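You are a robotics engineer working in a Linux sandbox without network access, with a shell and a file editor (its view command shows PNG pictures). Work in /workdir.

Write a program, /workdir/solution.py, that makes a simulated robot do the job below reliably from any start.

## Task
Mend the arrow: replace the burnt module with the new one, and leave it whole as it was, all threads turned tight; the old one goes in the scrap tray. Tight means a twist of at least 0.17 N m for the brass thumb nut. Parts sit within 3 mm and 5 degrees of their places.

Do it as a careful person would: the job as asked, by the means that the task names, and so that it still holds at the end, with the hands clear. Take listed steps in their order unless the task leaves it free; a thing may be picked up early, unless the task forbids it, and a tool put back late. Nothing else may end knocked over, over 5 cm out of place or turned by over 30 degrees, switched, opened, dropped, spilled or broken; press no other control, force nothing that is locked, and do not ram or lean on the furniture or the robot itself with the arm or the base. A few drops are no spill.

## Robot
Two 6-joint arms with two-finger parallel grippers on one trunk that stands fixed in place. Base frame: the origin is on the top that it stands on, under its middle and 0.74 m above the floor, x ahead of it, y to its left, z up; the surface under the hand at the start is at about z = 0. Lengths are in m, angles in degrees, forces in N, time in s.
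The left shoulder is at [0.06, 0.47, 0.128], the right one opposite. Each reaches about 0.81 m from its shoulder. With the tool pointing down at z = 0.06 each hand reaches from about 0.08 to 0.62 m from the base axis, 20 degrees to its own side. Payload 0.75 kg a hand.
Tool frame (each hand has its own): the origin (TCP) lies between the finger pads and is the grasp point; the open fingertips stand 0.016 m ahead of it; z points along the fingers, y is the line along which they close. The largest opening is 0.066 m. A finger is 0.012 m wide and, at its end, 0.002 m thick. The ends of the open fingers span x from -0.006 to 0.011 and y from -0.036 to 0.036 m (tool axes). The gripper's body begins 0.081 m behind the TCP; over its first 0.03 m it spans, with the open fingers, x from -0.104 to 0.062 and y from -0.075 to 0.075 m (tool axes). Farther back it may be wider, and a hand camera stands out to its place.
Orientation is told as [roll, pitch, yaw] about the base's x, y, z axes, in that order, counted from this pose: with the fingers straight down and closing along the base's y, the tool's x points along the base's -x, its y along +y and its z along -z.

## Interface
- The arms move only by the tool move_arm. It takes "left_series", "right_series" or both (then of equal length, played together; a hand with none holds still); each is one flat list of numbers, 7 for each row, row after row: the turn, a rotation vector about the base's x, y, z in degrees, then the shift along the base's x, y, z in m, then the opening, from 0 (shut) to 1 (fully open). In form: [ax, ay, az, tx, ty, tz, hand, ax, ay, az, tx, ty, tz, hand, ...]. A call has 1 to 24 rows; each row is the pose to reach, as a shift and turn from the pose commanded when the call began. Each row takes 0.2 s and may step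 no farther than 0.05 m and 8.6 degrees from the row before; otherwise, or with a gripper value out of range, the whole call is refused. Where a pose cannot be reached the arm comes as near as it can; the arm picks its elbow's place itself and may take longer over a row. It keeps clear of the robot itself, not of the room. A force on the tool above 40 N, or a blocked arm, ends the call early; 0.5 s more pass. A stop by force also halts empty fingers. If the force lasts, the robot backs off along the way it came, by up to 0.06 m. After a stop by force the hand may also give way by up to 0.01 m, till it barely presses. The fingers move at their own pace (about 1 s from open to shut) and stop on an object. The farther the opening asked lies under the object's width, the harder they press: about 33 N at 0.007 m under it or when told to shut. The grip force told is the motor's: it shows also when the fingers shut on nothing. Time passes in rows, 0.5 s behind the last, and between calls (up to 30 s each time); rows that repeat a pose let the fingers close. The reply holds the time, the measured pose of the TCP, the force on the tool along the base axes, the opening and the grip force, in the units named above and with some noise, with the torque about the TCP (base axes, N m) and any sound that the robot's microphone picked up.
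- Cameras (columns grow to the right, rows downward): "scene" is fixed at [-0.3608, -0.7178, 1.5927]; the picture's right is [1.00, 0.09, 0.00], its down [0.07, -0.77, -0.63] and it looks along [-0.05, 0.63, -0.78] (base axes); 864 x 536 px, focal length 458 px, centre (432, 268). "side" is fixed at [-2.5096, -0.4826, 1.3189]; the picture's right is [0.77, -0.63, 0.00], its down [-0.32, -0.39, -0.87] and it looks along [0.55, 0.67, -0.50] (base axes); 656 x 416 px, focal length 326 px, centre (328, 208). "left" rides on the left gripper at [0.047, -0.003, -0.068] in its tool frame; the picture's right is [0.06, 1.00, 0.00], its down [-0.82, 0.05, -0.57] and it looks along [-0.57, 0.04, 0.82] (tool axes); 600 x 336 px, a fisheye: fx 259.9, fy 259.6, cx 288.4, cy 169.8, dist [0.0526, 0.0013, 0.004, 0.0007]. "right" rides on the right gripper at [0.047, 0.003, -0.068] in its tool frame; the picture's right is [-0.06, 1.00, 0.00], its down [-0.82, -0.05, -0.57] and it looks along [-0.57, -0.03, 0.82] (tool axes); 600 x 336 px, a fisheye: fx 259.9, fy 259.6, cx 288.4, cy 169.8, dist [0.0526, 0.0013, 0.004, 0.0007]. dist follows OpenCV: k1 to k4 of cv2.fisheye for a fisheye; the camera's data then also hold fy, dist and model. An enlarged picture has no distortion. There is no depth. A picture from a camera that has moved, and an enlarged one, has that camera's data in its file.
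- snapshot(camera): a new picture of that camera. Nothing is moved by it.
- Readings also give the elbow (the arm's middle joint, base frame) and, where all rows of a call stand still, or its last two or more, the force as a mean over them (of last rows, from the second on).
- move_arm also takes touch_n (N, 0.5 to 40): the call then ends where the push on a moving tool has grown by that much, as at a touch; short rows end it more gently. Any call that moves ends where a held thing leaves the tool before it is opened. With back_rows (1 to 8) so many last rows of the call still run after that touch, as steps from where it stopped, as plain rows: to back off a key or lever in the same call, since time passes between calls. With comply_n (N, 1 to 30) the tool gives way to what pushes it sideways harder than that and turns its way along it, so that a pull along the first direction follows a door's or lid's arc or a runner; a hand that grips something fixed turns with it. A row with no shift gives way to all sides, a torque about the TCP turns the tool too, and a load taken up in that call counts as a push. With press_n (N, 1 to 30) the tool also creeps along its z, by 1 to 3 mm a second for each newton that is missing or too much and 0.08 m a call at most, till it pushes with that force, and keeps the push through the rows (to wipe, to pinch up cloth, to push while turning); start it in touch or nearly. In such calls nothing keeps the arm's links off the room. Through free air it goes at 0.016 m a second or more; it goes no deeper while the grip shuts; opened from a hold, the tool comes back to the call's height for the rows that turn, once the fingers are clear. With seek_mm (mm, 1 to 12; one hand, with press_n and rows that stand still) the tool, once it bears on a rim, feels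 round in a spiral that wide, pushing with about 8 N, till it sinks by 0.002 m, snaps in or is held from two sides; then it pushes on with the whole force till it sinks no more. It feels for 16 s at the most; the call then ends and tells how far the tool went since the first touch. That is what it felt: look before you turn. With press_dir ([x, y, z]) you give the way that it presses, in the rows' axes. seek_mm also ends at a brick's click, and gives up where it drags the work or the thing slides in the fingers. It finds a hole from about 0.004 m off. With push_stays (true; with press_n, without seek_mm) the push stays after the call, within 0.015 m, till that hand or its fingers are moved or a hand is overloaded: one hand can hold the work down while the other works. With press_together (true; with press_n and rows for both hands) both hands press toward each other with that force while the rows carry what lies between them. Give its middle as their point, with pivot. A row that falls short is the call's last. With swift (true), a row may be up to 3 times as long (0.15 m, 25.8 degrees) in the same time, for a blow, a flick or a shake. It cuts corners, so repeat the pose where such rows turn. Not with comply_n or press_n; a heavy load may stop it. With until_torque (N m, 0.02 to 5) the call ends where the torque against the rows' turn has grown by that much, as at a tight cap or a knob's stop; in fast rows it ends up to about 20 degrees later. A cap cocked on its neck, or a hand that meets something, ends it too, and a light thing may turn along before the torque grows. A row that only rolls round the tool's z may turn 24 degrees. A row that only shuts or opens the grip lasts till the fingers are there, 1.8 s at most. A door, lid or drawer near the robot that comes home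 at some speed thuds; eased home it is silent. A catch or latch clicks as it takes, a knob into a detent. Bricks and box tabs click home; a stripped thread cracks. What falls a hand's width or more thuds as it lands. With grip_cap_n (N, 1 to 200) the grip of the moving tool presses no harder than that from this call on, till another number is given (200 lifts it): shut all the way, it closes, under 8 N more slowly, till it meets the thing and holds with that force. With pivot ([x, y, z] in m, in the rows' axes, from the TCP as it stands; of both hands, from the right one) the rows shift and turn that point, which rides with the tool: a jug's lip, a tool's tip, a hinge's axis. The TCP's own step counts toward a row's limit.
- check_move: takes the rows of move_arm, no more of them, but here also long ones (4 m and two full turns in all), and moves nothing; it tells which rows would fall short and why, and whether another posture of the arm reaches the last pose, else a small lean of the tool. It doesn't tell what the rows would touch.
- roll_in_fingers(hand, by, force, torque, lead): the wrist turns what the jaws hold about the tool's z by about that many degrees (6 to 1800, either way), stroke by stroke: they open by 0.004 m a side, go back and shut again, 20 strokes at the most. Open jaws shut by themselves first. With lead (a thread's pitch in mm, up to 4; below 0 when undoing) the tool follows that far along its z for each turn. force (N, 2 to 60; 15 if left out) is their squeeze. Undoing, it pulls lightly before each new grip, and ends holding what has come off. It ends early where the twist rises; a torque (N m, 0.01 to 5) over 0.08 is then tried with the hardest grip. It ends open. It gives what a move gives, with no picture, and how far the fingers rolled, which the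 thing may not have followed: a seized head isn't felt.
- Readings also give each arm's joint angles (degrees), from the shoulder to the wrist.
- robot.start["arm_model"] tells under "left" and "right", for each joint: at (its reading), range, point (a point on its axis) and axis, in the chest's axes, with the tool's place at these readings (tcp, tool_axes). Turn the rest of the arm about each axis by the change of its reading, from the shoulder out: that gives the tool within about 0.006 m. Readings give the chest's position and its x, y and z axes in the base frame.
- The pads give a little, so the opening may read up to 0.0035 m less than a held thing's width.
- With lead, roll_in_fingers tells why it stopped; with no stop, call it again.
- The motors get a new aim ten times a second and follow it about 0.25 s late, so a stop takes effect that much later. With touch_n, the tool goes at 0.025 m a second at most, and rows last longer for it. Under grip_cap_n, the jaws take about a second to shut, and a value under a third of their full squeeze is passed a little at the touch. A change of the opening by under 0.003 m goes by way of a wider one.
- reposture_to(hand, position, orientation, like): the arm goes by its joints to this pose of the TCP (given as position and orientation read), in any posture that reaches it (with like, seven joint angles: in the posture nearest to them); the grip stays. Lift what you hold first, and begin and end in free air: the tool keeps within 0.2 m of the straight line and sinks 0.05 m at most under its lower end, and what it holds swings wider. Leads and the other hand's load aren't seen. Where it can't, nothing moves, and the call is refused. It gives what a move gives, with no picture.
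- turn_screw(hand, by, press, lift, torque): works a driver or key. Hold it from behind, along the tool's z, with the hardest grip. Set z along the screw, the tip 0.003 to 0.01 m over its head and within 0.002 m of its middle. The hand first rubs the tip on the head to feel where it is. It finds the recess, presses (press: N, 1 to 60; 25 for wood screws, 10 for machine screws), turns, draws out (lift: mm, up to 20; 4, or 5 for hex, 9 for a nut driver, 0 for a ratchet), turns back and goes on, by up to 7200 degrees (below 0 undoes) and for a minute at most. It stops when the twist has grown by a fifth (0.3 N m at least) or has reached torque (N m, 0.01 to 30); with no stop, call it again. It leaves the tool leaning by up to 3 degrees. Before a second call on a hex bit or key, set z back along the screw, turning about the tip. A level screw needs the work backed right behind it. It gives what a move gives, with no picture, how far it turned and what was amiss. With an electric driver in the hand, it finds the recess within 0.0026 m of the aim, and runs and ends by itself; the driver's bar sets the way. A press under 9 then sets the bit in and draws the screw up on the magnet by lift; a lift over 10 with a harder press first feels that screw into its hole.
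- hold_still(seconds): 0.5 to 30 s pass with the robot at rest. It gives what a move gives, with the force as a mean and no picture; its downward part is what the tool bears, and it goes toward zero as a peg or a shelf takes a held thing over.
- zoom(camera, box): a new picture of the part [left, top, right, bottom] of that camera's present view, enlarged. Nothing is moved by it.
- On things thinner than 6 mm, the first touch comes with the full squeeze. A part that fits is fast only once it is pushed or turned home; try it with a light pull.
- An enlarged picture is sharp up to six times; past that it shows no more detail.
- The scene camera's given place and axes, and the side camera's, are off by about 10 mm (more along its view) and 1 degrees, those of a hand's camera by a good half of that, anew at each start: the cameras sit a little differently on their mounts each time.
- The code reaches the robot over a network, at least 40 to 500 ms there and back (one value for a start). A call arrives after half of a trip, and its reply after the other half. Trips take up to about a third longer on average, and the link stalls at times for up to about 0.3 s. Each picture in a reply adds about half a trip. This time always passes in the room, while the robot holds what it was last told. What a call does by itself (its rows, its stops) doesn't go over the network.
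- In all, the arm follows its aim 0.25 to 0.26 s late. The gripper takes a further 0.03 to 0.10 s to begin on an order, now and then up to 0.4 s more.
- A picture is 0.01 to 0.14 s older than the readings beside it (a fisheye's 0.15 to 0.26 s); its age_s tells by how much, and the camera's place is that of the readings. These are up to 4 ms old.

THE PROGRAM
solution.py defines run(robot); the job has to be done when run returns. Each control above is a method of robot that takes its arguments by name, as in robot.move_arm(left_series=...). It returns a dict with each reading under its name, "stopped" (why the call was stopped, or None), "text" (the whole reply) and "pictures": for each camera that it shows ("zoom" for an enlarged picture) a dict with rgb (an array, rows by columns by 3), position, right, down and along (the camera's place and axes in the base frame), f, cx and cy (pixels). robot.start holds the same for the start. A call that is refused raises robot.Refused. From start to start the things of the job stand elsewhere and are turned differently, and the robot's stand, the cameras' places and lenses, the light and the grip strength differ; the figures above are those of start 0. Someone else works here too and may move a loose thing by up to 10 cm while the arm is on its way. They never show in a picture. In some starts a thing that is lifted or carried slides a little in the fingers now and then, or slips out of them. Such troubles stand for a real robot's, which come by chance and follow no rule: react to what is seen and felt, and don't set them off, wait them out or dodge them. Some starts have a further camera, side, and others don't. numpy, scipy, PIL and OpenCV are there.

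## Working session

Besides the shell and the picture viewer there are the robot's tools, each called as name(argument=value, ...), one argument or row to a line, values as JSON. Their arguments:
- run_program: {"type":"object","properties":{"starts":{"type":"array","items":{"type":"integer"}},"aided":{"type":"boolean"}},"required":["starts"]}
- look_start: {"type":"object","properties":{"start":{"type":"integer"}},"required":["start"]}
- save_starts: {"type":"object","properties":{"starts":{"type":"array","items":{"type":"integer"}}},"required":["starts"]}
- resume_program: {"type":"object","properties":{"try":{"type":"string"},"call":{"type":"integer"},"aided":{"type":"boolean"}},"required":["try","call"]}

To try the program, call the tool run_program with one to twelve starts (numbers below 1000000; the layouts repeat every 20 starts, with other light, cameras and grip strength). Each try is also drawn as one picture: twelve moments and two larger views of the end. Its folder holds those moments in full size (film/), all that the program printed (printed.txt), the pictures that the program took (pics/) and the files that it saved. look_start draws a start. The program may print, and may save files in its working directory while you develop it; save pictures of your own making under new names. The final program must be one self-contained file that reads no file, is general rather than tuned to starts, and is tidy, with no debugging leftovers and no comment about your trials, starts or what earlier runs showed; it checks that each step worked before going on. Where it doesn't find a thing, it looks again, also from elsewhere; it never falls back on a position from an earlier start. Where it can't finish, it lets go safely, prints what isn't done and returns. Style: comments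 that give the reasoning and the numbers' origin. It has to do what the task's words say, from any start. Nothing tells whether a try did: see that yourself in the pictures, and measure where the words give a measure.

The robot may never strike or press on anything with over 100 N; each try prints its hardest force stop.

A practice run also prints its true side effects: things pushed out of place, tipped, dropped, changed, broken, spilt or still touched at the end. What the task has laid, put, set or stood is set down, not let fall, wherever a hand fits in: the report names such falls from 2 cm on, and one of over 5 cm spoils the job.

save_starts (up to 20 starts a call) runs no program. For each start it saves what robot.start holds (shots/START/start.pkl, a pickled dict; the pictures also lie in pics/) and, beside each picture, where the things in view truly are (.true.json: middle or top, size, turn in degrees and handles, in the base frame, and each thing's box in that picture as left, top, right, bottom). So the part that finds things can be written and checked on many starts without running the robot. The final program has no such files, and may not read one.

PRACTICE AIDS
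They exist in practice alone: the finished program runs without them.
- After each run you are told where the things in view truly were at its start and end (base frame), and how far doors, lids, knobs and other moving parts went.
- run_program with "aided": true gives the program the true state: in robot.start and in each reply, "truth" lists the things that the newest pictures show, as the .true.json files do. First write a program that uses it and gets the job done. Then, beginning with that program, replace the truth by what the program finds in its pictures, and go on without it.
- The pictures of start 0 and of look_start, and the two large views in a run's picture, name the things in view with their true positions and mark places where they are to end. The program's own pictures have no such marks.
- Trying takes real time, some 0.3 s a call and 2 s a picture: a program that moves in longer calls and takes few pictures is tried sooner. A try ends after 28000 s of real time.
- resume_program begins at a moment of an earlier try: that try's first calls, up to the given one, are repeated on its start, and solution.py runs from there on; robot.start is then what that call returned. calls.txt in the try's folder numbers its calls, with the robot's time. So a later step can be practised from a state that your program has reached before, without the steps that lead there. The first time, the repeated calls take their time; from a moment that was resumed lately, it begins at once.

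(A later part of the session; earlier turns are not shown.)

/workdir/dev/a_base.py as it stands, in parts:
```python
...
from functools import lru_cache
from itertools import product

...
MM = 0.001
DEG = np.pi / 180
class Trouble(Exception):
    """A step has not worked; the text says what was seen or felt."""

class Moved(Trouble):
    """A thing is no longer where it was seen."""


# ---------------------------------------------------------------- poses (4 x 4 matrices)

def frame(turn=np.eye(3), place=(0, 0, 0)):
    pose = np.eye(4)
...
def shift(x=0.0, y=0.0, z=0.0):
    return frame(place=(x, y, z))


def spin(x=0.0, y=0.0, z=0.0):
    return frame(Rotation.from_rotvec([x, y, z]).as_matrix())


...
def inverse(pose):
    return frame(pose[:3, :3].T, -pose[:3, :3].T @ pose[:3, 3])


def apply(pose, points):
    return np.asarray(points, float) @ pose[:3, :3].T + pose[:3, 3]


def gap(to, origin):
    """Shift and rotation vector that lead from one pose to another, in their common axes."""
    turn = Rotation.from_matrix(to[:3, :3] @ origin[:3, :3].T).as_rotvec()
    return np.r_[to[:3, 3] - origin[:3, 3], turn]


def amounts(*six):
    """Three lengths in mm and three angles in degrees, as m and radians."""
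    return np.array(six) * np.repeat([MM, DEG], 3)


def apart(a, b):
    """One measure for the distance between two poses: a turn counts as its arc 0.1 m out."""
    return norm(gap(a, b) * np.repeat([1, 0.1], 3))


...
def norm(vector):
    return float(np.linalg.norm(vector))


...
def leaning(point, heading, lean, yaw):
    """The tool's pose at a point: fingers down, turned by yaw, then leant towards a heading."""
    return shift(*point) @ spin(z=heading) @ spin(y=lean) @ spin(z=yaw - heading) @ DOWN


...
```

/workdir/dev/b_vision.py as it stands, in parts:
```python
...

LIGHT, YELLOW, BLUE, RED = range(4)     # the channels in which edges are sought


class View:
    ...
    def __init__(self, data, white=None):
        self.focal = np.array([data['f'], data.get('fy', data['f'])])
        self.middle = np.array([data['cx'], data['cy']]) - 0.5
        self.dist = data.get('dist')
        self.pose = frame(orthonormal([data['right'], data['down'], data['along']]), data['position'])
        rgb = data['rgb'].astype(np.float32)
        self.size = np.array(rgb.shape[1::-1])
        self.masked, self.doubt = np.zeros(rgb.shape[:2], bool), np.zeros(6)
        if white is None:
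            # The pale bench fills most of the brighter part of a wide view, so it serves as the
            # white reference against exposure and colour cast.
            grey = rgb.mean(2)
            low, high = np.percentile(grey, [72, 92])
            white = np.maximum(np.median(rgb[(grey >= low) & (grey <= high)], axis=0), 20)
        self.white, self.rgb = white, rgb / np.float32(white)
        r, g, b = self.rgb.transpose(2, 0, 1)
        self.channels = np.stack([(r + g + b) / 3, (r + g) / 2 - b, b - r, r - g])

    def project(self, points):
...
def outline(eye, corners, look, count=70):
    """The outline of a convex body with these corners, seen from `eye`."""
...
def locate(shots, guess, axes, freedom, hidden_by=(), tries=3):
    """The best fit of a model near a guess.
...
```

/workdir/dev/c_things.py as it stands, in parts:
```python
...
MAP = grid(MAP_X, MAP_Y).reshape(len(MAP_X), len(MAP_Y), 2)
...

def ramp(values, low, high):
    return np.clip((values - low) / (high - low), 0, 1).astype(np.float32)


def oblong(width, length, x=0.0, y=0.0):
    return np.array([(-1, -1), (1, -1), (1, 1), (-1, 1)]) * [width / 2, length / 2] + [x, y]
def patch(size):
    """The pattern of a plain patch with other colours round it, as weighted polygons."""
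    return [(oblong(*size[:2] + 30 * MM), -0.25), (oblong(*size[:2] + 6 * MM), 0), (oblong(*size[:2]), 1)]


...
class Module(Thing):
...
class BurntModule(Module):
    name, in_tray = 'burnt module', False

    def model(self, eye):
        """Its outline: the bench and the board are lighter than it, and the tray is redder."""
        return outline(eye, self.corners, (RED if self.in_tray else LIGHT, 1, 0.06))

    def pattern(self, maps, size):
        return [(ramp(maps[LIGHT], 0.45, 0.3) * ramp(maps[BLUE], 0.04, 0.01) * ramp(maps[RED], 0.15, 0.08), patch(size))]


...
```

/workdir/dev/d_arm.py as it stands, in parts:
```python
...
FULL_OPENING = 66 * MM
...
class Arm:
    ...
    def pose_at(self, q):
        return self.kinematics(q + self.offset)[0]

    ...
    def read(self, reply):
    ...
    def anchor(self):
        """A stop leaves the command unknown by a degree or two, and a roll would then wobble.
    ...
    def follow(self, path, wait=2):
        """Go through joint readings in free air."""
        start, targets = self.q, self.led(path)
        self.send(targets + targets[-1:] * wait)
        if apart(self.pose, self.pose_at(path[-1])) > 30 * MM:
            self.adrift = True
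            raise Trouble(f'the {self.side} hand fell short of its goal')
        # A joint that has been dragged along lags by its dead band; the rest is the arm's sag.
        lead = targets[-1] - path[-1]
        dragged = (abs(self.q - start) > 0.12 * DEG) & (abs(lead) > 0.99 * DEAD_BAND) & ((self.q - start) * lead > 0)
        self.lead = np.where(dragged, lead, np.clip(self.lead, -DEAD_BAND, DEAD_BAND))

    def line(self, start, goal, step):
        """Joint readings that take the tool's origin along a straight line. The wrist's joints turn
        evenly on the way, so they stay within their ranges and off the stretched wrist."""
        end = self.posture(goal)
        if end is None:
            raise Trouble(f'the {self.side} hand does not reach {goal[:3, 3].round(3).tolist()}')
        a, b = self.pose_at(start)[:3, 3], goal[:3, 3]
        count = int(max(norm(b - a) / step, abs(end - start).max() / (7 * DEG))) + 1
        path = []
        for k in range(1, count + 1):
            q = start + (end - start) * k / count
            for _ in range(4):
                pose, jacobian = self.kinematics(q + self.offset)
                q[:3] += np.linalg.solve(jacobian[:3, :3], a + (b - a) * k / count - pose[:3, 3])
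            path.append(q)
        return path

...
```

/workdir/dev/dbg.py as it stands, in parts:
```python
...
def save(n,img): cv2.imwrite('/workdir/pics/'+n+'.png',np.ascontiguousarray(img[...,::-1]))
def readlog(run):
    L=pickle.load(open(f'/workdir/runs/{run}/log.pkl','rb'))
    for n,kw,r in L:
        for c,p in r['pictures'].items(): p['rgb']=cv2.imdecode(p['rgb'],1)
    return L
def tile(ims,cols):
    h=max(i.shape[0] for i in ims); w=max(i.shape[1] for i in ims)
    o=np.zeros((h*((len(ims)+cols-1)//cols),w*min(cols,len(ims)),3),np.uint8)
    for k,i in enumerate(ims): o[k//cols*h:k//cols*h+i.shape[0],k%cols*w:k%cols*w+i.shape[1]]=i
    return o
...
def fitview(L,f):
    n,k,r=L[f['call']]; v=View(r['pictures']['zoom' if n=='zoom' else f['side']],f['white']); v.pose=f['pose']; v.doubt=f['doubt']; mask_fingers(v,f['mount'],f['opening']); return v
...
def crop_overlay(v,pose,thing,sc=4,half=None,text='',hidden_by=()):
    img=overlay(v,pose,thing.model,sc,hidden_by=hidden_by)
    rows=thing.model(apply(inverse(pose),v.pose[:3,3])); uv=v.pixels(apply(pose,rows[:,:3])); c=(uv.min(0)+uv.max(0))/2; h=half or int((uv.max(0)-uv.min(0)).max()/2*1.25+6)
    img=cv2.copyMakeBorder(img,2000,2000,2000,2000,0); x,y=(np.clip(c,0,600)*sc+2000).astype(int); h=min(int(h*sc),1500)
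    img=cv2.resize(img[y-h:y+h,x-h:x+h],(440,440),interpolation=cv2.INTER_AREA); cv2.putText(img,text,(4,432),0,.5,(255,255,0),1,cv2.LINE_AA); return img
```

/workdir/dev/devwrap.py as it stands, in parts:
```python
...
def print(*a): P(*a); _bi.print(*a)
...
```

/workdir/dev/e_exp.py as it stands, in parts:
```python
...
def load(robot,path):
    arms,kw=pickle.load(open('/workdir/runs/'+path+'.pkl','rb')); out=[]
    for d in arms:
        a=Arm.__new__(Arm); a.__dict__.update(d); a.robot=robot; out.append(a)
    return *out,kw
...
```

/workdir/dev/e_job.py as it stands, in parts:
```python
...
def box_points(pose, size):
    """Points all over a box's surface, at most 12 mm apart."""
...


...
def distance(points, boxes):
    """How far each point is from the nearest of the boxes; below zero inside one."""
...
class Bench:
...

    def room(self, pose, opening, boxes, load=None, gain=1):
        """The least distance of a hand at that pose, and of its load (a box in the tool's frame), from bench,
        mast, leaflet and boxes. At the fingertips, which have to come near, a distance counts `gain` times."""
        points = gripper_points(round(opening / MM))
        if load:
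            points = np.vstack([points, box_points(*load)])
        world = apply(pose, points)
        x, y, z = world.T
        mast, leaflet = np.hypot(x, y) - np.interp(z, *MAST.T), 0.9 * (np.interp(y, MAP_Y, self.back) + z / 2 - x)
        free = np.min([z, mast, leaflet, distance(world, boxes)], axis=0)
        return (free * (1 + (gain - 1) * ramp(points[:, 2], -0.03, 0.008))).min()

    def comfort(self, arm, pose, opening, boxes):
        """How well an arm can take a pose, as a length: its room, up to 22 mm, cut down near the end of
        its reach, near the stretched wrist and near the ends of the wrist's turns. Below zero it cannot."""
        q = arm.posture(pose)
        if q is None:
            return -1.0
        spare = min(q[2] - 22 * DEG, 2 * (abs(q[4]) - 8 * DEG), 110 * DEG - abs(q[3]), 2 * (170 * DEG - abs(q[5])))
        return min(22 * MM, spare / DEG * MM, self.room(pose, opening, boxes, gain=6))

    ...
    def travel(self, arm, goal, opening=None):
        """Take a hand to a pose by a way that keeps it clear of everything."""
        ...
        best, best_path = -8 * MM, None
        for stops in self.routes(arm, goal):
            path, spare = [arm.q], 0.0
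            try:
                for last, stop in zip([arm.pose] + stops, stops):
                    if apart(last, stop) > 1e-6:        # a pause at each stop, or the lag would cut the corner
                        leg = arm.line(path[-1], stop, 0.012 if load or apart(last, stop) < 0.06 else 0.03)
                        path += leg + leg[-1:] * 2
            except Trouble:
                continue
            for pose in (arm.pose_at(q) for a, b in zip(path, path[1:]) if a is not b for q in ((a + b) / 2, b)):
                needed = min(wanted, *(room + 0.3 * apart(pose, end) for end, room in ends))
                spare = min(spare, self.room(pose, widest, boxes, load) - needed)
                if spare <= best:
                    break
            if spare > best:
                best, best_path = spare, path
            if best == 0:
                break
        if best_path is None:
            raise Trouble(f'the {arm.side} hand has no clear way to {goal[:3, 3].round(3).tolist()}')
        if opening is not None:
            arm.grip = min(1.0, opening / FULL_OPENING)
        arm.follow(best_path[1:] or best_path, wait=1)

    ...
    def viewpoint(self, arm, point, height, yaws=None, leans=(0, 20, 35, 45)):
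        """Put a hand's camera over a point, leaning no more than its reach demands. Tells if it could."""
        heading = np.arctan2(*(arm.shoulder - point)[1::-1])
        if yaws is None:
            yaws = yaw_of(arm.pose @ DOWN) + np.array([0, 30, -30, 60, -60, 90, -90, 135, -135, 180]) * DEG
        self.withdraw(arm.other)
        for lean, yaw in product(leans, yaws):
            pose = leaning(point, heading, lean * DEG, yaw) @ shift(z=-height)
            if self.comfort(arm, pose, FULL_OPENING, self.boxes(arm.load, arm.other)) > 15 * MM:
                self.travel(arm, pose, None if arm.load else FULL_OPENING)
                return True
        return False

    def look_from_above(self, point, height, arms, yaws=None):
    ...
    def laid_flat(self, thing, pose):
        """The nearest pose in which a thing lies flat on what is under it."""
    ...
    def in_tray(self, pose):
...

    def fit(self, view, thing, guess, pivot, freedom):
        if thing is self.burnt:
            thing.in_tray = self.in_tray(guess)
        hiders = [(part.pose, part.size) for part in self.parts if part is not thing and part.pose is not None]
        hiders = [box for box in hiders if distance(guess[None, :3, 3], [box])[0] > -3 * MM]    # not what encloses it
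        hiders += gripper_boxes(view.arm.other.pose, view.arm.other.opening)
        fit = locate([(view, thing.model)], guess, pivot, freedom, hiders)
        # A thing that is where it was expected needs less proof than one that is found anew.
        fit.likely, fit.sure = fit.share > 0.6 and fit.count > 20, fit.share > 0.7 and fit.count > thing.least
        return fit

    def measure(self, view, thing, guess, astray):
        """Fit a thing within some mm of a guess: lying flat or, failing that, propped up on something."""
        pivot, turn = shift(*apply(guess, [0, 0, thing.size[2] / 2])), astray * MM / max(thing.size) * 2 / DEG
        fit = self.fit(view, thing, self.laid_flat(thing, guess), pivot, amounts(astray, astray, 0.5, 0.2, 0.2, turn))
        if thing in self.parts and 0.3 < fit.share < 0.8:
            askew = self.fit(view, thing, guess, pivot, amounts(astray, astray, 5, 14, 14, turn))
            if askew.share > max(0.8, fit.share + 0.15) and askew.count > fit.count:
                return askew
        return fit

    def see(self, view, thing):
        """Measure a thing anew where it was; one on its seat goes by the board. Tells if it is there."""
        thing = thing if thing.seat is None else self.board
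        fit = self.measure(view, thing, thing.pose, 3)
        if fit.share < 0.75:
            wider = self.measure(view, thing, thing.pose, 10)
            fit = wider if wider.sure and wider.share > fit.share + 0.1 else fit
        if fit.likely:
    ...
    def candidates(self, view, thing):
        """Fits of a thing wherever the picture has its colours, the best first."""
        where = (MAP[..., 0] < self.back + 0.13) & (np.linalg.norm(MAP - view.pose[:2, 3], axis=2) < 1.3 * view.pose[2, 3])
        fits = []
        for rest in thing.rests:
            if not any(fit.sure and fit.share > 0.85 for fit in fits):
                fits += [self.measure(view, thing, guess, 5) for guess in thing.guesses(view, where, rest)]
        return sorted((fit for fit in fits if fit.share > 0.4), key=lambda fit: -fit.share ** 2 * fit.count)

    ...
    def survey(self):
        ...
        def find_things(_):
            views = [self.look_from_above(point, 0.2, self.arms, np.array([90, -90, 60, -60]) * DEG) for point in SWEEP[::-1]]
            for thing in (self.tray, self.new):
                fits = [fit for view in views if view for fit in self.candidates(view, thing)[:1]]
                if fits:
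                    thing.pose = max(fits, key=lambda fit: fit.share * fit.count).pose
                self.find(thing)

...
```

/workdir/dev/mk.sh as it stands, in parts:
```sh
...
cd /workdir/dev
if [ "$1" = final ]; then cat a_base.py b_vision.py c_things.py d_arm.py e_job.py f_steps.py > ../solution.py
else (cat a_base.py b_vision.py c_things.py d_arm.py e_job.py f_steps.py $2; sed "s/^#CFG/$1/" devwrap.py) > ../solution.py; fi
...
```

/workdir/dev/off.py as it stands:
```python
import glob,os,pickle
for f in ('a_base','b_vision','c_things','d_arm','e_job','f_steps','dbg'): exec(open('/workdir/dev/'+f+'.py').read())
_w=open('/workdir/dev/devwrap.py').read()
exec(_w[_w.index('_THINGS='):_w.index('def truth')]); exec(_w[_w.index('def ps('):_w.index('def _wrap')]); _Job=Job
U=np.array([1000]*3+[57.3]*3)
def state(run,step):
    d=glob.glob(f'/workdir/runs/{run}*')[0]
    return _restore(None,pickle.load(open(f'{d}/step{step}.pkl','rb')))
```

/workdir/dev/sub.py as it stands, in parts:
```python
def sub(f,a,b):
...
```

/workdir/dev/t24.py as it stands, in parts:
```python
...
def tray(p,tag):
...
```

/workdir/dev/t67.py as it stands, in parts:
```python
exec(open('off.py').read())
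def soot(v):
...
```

```bash
cd /workdir/dev; cat sub.py; python3 - <<'E'
exec(open('sub.py').read())
sub('a_base.py','''class Moved(Trouble):
    """A thing is no longer where it was seen."""
''','''class Moved(Trouble):
    """A thing is no longer where it was seen."""


class Unreached(Trouble):
    """A hand has no way to a pose."""
''')
sub('d_arm.py','''        if apart(self.pose, self.pose_at(path[-1])) > 30 * MM:
            self.adrift = True
            raise Trouble(f'the {self.side} hand fell short of its goal')''','''        if apart(self.pose, self.pose_at(path[-1])) > (30 if self.calibrated else 50) * MM:
            self.adrift = True
            raise Unreached(f'the {self.side} hand fell short of its goal')''')
sub('d_arm.py','''            raise Trouble(f'the {self.side} hand does not reach {goal''','''            raise Unreached(f'the {self.side} hand does not reach {goal''')
sub('e_job.py','''            except Trouble:
                continue
            for pose in''','''            except Unreached:
                continue
            for pose in''')
sub('e_job.py','''            raise Trouble(f'the {arm.side} hand has no clear way''','''            raise Unreached(f'the {arm.side} hand has no clear way''')
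sub('e_job.py','''        free = np.min([z, mast, leaflet, distance(world, boxes)], axis=0)''','''        free = np.min([z, mast, leaflet, self.from_shoulders(world) - 0.06, distance(world, boxes)], axis=0)''')
sub('e_job.py','''    def room(self, pose, opening, boxes, load=None, gain=1):
        """The least distance of a hand at that pose, and of its load (a box in the tool's frame), from bench,
        mast, leaflet and boxes.''','''    def from_shoulders(self, points):
        return np.minimum(*(np.linalg.norm(points[..., :2] - arm.shoulder[:2], axis=-1) for arm in self.arms))

    def room(self, pose, opening, boxes, load=None, gain=1):
        """The least distance of a hand at that pose, and of its load (a box in the tool's frame), from bench,
        robot, leaflet and boxes.''')
sub('e_job.py','''        spare = min(q[2] - 22 * DEG, 2 * (abs(q[4]) - 8 * DEG), 110 * DEG - abs(q[3]), 2 * (170 * DEG - abs(q[5])))''','''        spare = min(q[2] - 22 * DEG, 153 * DEG - q[2], 2 * (abs(q[4]) - 8 * DEG), 110 * DEG - abs(q[3]), 2 * (170 * DEG - abs(q[5])))''')
sub('e_job.py','''        for lean, yaw in product(leans, yaws):
            pose = leaning(point, heading, lean * DEG, yaw) @ shift(z=-height)
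            if self.comfort(arm, pose, FULL_OPENING, self.boxes(arm.load, arm.other)) > 15 * MM:
                self.travel(arm, pose, None if arm.load else FULL_OPENING)
                return True
        return False
''','''        poses = (leaning(point, heading, lean * DEG, yaw) @ shift(z=-height) for lean, yaw in product(leans, yaws))
        boxes = self.boxes(arm.load, arm.other)
        for pose in islice((pose for pose in poses if self.comfort(arm, pose, FULL_OPENING, boxes) > 15 * MM), 3):
            try:
                self.travel(arm, pose, None if arm.load else FULL_OPENING)
                return True
            except Unreached:
                arm.anchor()
        return False
''')
sub('a_base.py','from itertools import product','from itertools import islice, product')
sub('e_job.py','''        where = (MAP[..., 0] < self.back + 0.13) & (np.linalg.norm(MAP - view.pose[:2, 3], axis=2) < 1.3 * view.pose[2, 3])
''','''        where = (MAP[..., 0] < self.back + 0.13) & (np.linalg.norm(MAP - view.pose[:2, 3], axis=2) < 1.3 * view.pose[2, 3])
        where &= (MAP[..., 0] > 0) & (np.linalg.norm(MAP, axis=2) > 0.06) & (self.from_shoulders(MAP) > 0.13)      # not the robot itself
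''')
sub('e_job.py','''        """Fit a thing within some mm of a guess: lying flat or, failing that, propped up on something."""
        pivot, turn = shift(*apply(guess, [0, 0, thing.size[2] / 2])), astray * MM / max(thing.size) * 2 / DEG
        fit = self.fit(view, thing, self.laid_flat(thing, guess), pivot, amounts(astray, astray, 0.5, 0.2, 0.2, turn))
        if thing in self.parts and 0.3 < fit.share < 0.8:
            askew = self.fit(view, thing, guess, pivot, amounts(astray, astray, 5, 14, 14, turn))
            if askew.share > max(0.8, fit.share + 0.15) and askew.count > fit.count:
                return askew
        return fit
''','''        """Fit a thing within some mm of a guess: lying flat or, failing that, propped up on something."""
        middle, turn = shift(z=thing.size[2] / 2), astray * MM / max(thing.size) * 2 / DEG
        pivot, level = shift(*(guess @ middle)[:3, 3]), amounts(astray, astray, 0.5, 0.2, 0.2, turn)
        fit = self.fit(view, thing, self.laid_flat(thing, guess), pivot, level)
        if thing not in self.parts or not 0.3 < fit.share < 0.85:
            return fit
        if isinstance(thing, Module):       # on its side it has nearly the same outline as on its face
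            rolled = self.fit(view, thing, self.laid_flat(thing, fit.pose @ middle @ spin(y=np.pi / 2) @ inverse(middle)), pivot, level)
            if rolled.share > max(0.8, fit.share + 0.1) and rolled.count > fit.count:
                return rolled
        if fit.share < 0.8 and distance(box_points(fit.pose, thing.size), self.boxes(thing)).min() < 6 * MM:
            propped = self.fit(view, thing, guess, pivot, amounts(astray, astray, 5, 14, 14, turn))
            if propped.share > max(0.8, fit.share + 0.15) and propped.count > fit.count:
                return propped
        return fit
''')
sub('e_job.py','''                    thing.pose = max(fits, key=lambda fit: fit.share * fit.count).pose''','''                    thing.pose = max(fits, key=lambda fit: fit.share ** 4 * fit.count).pose''')
E
grep -a "fell short\|no clear" ../runs/042_*/trace.txt | cut -c1-200 | head -20; grep -a "travel" ../runs/04[02]_*/trace.txt | sed 's/.*q \[\([^]]*\)\].*/\1/' | awk '{print $3}' | sort -n | uniq -c | tail -12; python3 -c "
import pickle
s=pickle.load(open('/workdir/shots/0/start.pkl','rb'));print(s['arm_model']['left']['range'])"
```

```text
def sub(f,a,b):
    s=open(f).read(); assert s.count(a)==1,(f,a,s.count(a)); open(f,'w').write(s.replace(a,b))
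../runs/042_start300/trace.txt:[2] Trying again: the right hand fell short of its goal.
../runs/042_start303/trace.txt:[357] Trying again: the left hand fell short of its goal.
../runs/042_start303/trace.txt:[537] Trying again: the left hand fell short of its goal.
../runs/042_start303/trace.txt:[610] Trying again: the left hand fell short of its goal.
../runs/042_start303/trace.txt:[671] Trying again: the right hand fell short of its goal.
../runs/042_start303/trace.txt:[753] Trying again: the left hand fell short of its goal.
      1 137.
      1 138.
      1 139.
      2 141.
      3 142.
      1 143.
      1 147.
      2 148.
      1 149.
      1 152.
      1 153.
      1 156.
[[-175.0, 175.0], [-104.0, 70.0], [0.0, 0.0], [2.0, 178.0], [-175.0, 175.0], [-105.0, 126.0], [-175.0, 175.0]]
```

```bash
cd /workdir/dev; python3 t67.py; cat t66.py; grep -a "burnt\|Trying\|CHAOS" ../runs/042_start303/trace.txt | cut -c1-150 | awk 'NR<12 || /Trying|FOUND|CHAOS/' | head -40
```

```text
exec(open('off.py').read())
import types,sys,time
L=readlog('042_start303'); F=pickle.load(open('/workdir/runs/042_start303/fits.pkl','rb'))
j=state('042_start303',2); j.burnt.seat=None
P0=np.array([.2815,.0628,.025]); last={}
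for f in F:
    if 255<f['call']<916: last[f['call']]=f
rows=[]
for c,f in last.items():
    e=f['pose'][:3,3]-P0; ang=np.degrees(np.arccos(e[2]/norm(e)))
    if norm(e)<.23 and ang>24:
        v=fitview(L,f); p=v.pixels(P0+np.array([[0,0,0],[.02,0,0],[-.02,0,0],[0,.02,0],[0,-.02,0]]))
        if v.shows(p).all(): rows.append((ang,c,norm(e),v))
rows.sort(key=lambda r:-r[0]); ims=[]
for ang,c,d,v in rows[:12]:
    v.arm=types.SimpleNamespace(other=types.SimpleNamespace(pose=shift(0,-.5,.3)@DOWN,opening=.06))
    fs=j.candidates(v,j.burnt)
    g=j.measure(v,j.burnt,j.board.pose@Board.SOCKET,8)
    print(c,round(ang),round(d,2),' | '.join(f'{f.share:.2f}/{f.count} {ps(f.pose@shift(z=.0095))}' for f in fs[:1]),' || ',f'{g.share:.2f}/{g.count} {ps(g.pose@shift(z=.0095))}')
    v.rgb=v.rgb*1.5; ims.append(cv2.resize(crop_overlay(v,g.pose,j.burnt,text=f'{c} {ang:.0f}'),(330,330)))
save('a',tile(ims,4))
[161] CHAOS drop thumb nut (180.1,159.2,33.8,y153.9,t0.4)
[162] Trying again: the thumb nut slipped out of the fingers.
[214] CHECKPOINT 2 lift_hood [('arrow sig', [0.318, 0.133, 0.024], -135.0, 0), ('grey hood', [0.098, 0.142, 0.014], -135.0, 0), ('new modul', [0.174, 
[242] GRIP burnt module left 0.0227 (282.2,63.2,39.9,y-44.4,t29.4) 
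[248]   fit#76 burnt module 0.48/22 (278.3,66.9,33.5,y-134.7,t0.8) d=[-0.68  0.11  0.1   0.11  0.17  0.12] s=1.1 
[248]   fit#77 burnt module 0.56/25 (277.8,67.2,34.3,y-134.9,t2.3) d=[-1.1   0.44  0.9   0.97  1.5  -0.11] s=1.4 
[253] CHAOS drop burnt module (287.4,35.8,35.6,y-158.9,t12.7)
[254] Trying again: the burnt module slipped out of the fingers.
[257] RECOVER [('arrow sig', [0.318, 0.133, 0.024], -135.0, 0), ('grey hood', [0.098, 0.142, 0.014], -135.0, 0), ('new modul', [0.174, -0.166, 0.01], 
[259]   fit#81 burnt module 0.47/33 (301.4,46.0,15.4,y135.5,t0.1) d=[-0.64 -6.03  1.11 -0.1  -0.01 15.48] s=1.2 
[259]   fit#82 burnt module 0.46/32 (308.1,44.3,2.3,y132.7,t8.0) d=[ 6.07 -7.73  2.27 -6.64  4.49 12.55] s=2.8 
[357] Trying again: the left hand fell short of its goal.
[451] Trying again: the burnt module is nowhere to be seen.
[537] Trying again: the left hand fell short of its goal.
[610] Trying again: the left hand fell short of its goal.
[671] Trying again: the right hand fell short of its goal.
[753] Trying again: the left hand fell short of its goal.
[848] Trying again: the burnt module is nowhere to be seen.
[893] FOUND burnt module (281.4,66.2,14.2,y45.3,t0.1) back 0.478 <85s>
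[961] CHAOS drop new module (222.7,-58.8,55.0,y-125.9,t6.9)
[962] Trying again: the new module slipped out of the fingers.
[1013] CHAOS drop hood (177.5,112.7,62.1,y-133.0,t0.9)
[1014] Trying again: the hood slipped out of the fingers.
[1064] CHAOS drop thumb nut (218.0,201.5,17.8,y155.2,t0.6)
[1065] Trying again: the thumb nut slipped out of the fingers.
```

View /workdir/pics/a.png

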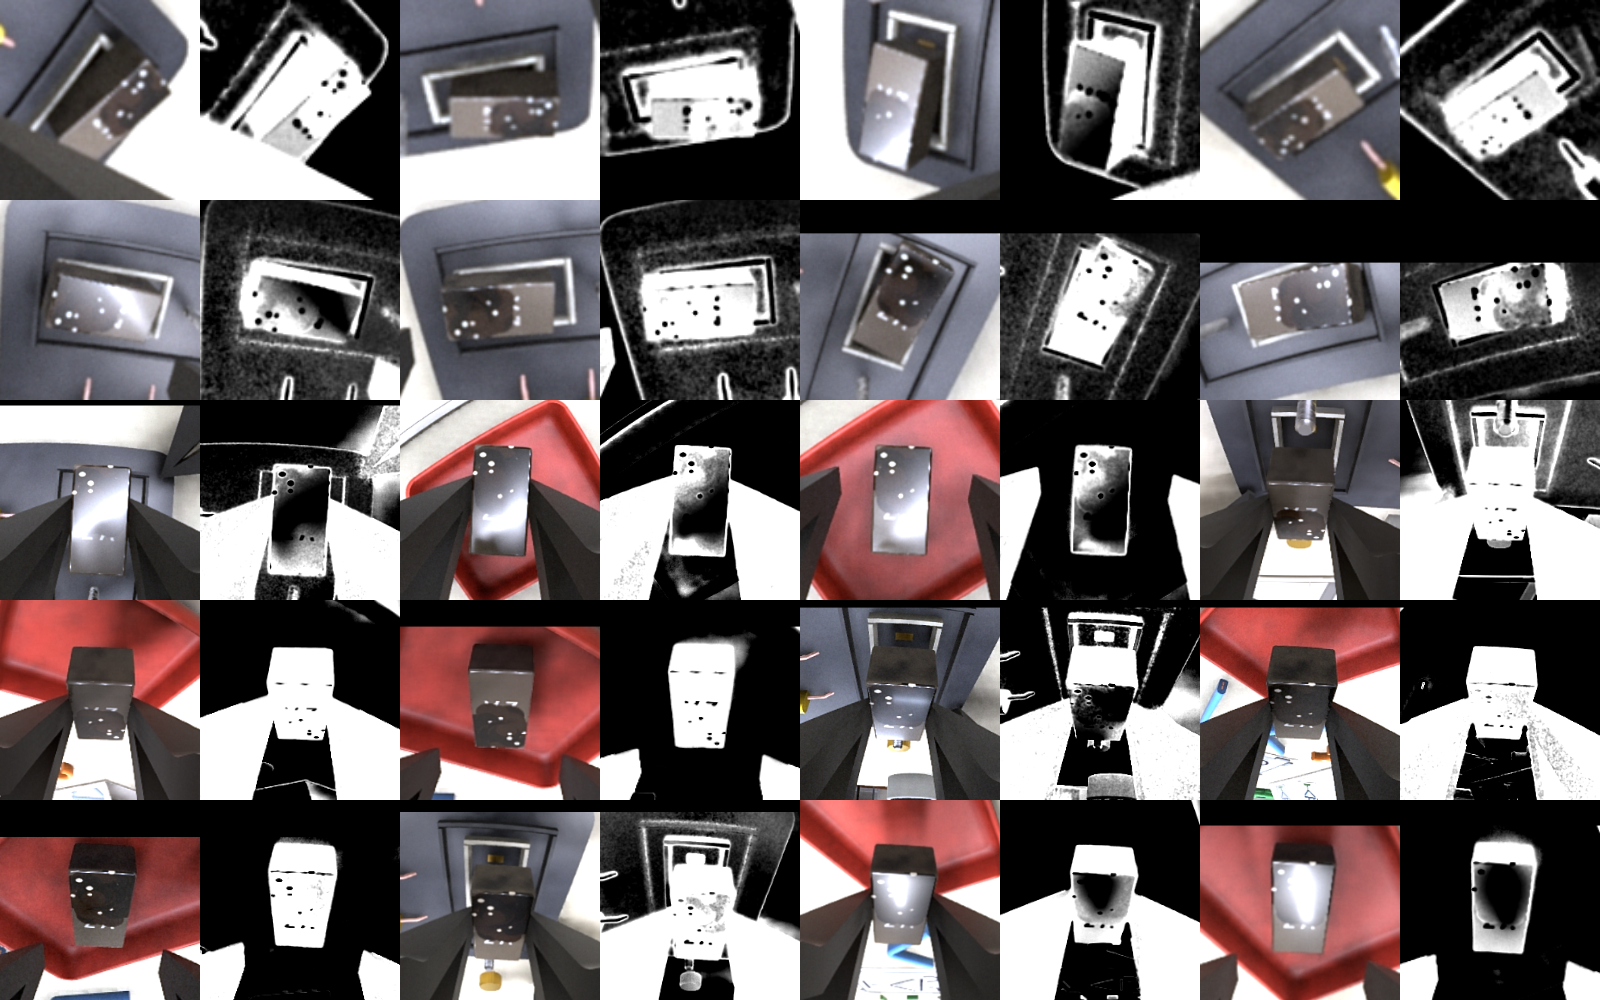

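```bash
cd /workdir/dev; cp b_vision.py /tmp/b_vision.old; cp c_things.py /tmp/c_things.old; cp e_job.py /tmp/e_job.old; python3 - <<'E'
exec(open('sub.py').read())
sub('b_vision.py','''LIGHT, YELLOW, BLUE, RED = range(4)     # the channels in which edges are sought
''','''LIGHT, YELLOW, BLUE, RED, SOOT = range(5)       # the channels in which edges are sought


def ramp(values, low, high):
    return np.clip((values - low) / (high - low), 0, 1).astype(np.float32)
''')
sub('c_things.py','''def ramp(values, low, high):
    return np.clip((values - low) / (high - low), 0, 1).astype(np.float32)


''','')
sub('b_vision.py','''        self.channels = np.stack([(r + g + b) / 3, (r + g) / 2 - b, b - r, r - g])
''','''        light = (r + g + b) / 3
        # Soot is darker than the bench, and neither bluish like the board nor red like the tray.
        soot = ramp(light, 0.75, 0.45) * ramp(cv2.GaussianBlur(b - r, (0, 0), 0.7) / (light + 0.05), 0.14, 0) * ramp(r - g, 0.2, 0.1)
        self.channels = np.stack([light, (r + g) / 2 - b, b - r, r - g, soot])
''')
E
cat > t68.py <<'E'
exec(open('off.py').read())
import sys
def mk(look):
    return lambda eye: outline(eye,Module().corners,look)
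ims=[];R=[]
for d in sorted(glob.glob('/workdir/runs/040_*')):
    run=os.path.basename(d); L=readlog(run); F=pickle.load(open(f'{d}/fits.pkl','rb')); first={}
    for f in F:
        if f['thing']=='burnt module': first.setdefault(f['call'],[]).append(f)
    for c,fs in first.items():
        f=fs[0]; best=max(fs,key=lambda f:f['share']); v=fitview(L,f); hid=[b for b in f['hiders'] if distance(f['guess'][None,:3,3],[b])[0]>-.003]
        o=[]
        for look in ((SOOT,-1,.15),(SOOT,-1,.3)):
            g=locate([(v,mk(look))],f['guess'],f['pivot'],f['freedom'],hid); o.append(g)
        print(run[9:],c,f['attrs'].get('in_tray'),f"{f['share']:.2f}/{f['count']}",*[f'{g.share:.2f}/{g.count}' for g in o],gap(o[0].pose,best['fit'])*U)
        R.append((f['share'],*[g.share for g in o]))
print(np.mean(R,0),(np.array(R)>.6).mean(0),(np.array(R)>.8).mean(0))
E
python3 t68.py
```

```text
201 216 False 0.40/18 0.84/38 0.84/38 [-7.71  5.45  0.71  1.43  2.43  0.53]
201 222 False 0.76/34 0.98/46 0.98/46 [-0.08  0.27  0.08  0.44  0.54 -0.16]
201 228 True 0.97/68 0.93/65 0.86/60 [-0.04  0.07  1.26  0.02  0.   -0.24]
202 226 False 0.46/23 0.72/36 0.72/36 [ 0.23  0.2   0.78  0.47  3.5  -0.95]
202 234 False 1.00/50 1.00/50 1.00/50 [ 0.66 -0.32 -0.63 -0.11 -0.08  0.07]
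202 240 True 1.00/70 0.94/66 0.94/66 [-0.44  0.42  0.04  0.05  0.1   0.04]
204 207 False 0.50/26 0.71/37 0.65/34 [-0.19 -0.2  -0.14 -0.19 -0.88  0.27]
204 213 False 0.92/47 1.00/52 1.00/52 [ 0.6  -0.49 -0.51 -0.15 -0.31  0.06]
204 219 True 1.00/70 0.97/68 0.97/68 [-0.41  0.46  0.19  0.04 -0.04 -0.48]
205 220 False 0.46/23 0.80/40 0.74/37 [-0.32 -0.03  0.11 -0.15  0.01 -0.08]
205 226 False 0.84/42 1.00/49 1.00/49 [ 0.19 -0.42 -0.39 -0.69 -0.15  0.04]
205 232 True 0.99/69 0.83/58 0.83/58 [-0.05  0.26 -0.45  0.07 -0.02 -0.19]
207 218 False 0.49/21 0.57/25 0.55/24 [-0.72 -0.21 -1.35  0.08  0.68 -0.37]
207 226 False 0.61/27 1.00/44 1.00/44 [-0.41 -0.44 -1.31 -0.38  0.39 -0.05]
207 232 True 1.00/70 0.97/68 0.91/64 [-0.17 -0.05  0.2  -0.02  0.02  0.27]
208 213 False 0.74/34 0.96/43 0.96/43 [ 0.24  0.1   0.57  0.34 -0.33 -0.11]
208 222 False 0.76/35 0.89/40 0.91/41 [-0.41  0.33  0.21  0.78  1.23 -0.05]
208 228 True 1.00/70 0.97/68 0.94/66 [ 0.09  0.08  1.5  -0.02  0.   -0.02]
210 221 False 0.57/25 0.93/39 0.86/37 [ 0.58  0.14  0.69  0.44 -1.08 -0.04]
210 230 False 0.72/31 0.93/42 0.89/40 [-0.73  0.65 -0.48  2.27  2.58 -0.47]
210 236 True 1.00/70 0.79/55 0.81/57 [ 0.15 -0.09  1.57 -0.03  0.02  0.02]
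211 214 False 0.57/30 0.79/41 0.77/40 [ 0.26  0.16  0.63 -0.2   1.45 -0.56]
211 222 False 0.96/51 0.94/49 0.94/49 [ 0.23 -0.07 -0.09  0.3   0.12  0.41]
211 228 True 1.00/70 1.00/70 1.00/70 [-0.23  0.57  0.4   0.01 -0.03  0.01]
213 215 False 0.39/17 0.73/32 0.73/32 [ 0.36 -0.05  0.2   0.02 -1.52 -0.1 ]
213 225 False 0.89/39 0.91/40 0.91/40 [-0.44  0.22 -0.06  0.27  0.66  0.06]
213 231 True 0.89/62 0.89/62 0.87/61 [-0.14  0.2   1.37  0.02  0.02 -0.2 ]
214 215 False 0.55/28 0.55/28 0.59/30 [-10.26  -0.83   2.39   0.01  10.16  -0.05]
214 222 False 0.16/8 0.22/11 0.22/11 [ 1.47 10.34 -3.7  10.6  -1.53 -0.45]
214 228 True 1.00/70 1.00/70 1.00/70 [ 0.31  0.71  0.59  0.04 -0.04  0.1 ]
217 225 False 0.62/32 0.88/44 0.86/43 [ 0.98  0.39  0.28 -0.29 -0.21 -0.05]
217 231 False 0.92/48 1.00/52 1.00/52 [-0.15 -0.24 -0.12  0.3  -0.31 -0.05]
217 237 True 1.00/70 0.87/61 0.87/61 [ 0.07  0.11 -0.53  0.13 -0.08  0.18]
[0.76 0.86 0.85] [0.7  0.91 0.91] [0.52 0.73 0.76]
```

```bash
cd /workdir/dev; python3 - <<'E'
exec(open('sub.py').read())
sub('c_things.py','''    name, in_tray = 'burnt module', False

    def model(self, eye):
        """Its outline: the bench and the board are lighter than it, and the tray is redder."""
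        return outline(eye, self.corners, (RED if self.in_tray else LIGHT, 1, 0.06))

    def pattern(self, maps, size):
        return [(ramp(maps[LIGHT], 0.45, 0.3) * ramp(maps[BLUE], 0.04, 0.01) * ramp(maps[RED], 0.15, 0.08), patch(size))]
''','''    name = 'burnt module'

    def model(self, eye):
        return outline(eye, self.corners, (SOOT, -1, 0.15))

    def pattern(self, maps, size):
        return [(maps[SOOT], patch(size))]
''')
sub('e_job.py','''        if thing is self.burnt:
            thing.in_tray = self.in_tray(guess)
''','')
E
grep -a "burnt\|held" ../runs/040_start214/trace.txt | sed -n '1,200p' | grep -a "^\[2[012]" | cut -c1-170
cat > t69.py <<'E'
exec(open('off.py').read())
ims=[]
for run,c in (('040_start214',215),('040_start214',222),('040_start201',216),('040_start207',218)):
    L=readlog(run); F=[f for f in pickle.load(open(f'/workdir/runs/{run}/fits.pkl','rb')) if f['call']==c and f['thing']=='burnt module']
    v=fitview(L,F[0]); v.rgb=v.rgb*1.4
    for f in F[:2]:
        g=locate([(v,BurntModule().model)],f['guess'],f['pivot'],f['freedom'],[])
        ims.append(crop_overlay(v,g.pose,BurntModule(),text=f'{run} {c} {g.share:.2f}'))
save('a',tile(ims,4))
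E
python3 t69.py; python3 t66.py; cp ../pics/a.png ../pics/b.png; python3 t69.py
```

```text
[209] GRIP burnt module left 0.0229 (342.6,85.8,39.1,y-179.3,t19.5) 
[215]   fit#77 burnt module 0.55/28 (339.9,82.1,32.1,y-88.4,t0.4) d=[-0.09  0.49  0.17 -0.   -0.03  0.19] s=0.8 
[215]   fit#78 burnt module 0.61/31 (350.4,82.6,29.7,y-88.5,t9.7) d=[ 10.41   1.01  -2.22   0.04 -10.11   0.1 ] s=1.2 
[215]   held True [-16.82  -0.26 -24.26] tilt 29.8 
[222]   fit#81 burnt module 0.88/45 (299.5,-129.9,48.3,y-8.0,t10.2) d=[ -1.07 -10.19   3.87 -10.35   1.44   0.35] s=0.8 
[222]   held True [ -6.     0.14 -25.93] tilt 19.4 
[228]   fit#82 burnt module 1.00/70 (299.4,-123.4,5.7,y-8.6,t0.1) d=[ 0.17 -0.31  0.52 -0.11  0.02 -0.04] s=0.5 
[228] CHECKPOINT 3 scrap_module [('arrow sig', [0.325, 0.158, 0.024], -89.0, 0), ('grey hood', [0.18, 0.158, 0.014], -89.0, 0), ('new modul', [0.23, -0.021, 0.01], -80.0,
273 50 0.22 0.46/24 (282.5,62.2,26.0,y-153.1,t89.9)  ||  0.52/28 (281.3,59.8,23.3,y-135.5,t0.1)
694 49 0.22 0.47/25 (282.8,61.9,25.7,y-165.5,t90.0)  ||  0.52/29 (281.5,59.9,23.3,y-134.7,t0.1)
398 47 0.22 0.47/33 (278.3,66.6,24.5,y44.0,t0.2)  ||  0.47/33 (277.4,65.2,23.0,y-135.1,t0.0)
325 42 0.2 0.51/36 (389.3,185.2,22.9,y-0.8,t0.0)  ||  0.47/33 (277.9,68.0,23.0,y-134.1,t0.0)
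343 41 0.2 0.54/38 (370.9,195.1,22.5,y91.6,t0.1)  ||  0.48/27 (281.9,61.4,22.8,y-134.8,t0.0)
393 34 0.22 0.48/26 (393.5,161.6,25.5,y23.6,t0.3)  ||  0.44/31 (279.0,68.8,22.9,y-136.3,t0.0)
305 34 0.22 0.48/25 (391.8,161.5,26.3,y61.5,t89.9)  ||  0.50/35 (278.7,68.7,22.8,y-136.0,t0.0)
886 34 0.22 0.44/31 (286.9,53.0,35.9,y45.2,t90.0)  ||  0.51/36 (278.6,68.8,22.7,y-136.1,t0.0)
569 33 0.22 0.55/28 (393.2,161.6,26.0,y71.7,t89.9)  ||  0.47/33 (279.0,68.8,22.8,y-136.0,t0.0)
489 33 0.22 0.51/29 (381.6,151.8,22.6,y93.0,t0.0)  ||  0.47/33 (278.8,68.8,22.7,y-135.4,t0.0)
643 33 0.22 0.44/31 (276.6,51.5,35.1,y35.0,t89.9)  ||  0.50/35 (279.1,69.1,22.6,y-136.1,t0.0)
603 32 0.16 0.48/26 (290.3,49.0,25.1,y151.9,t90.0)  ||  0.44/27 (282.0,58.7,22.8,y-136.1,t0.0)
```

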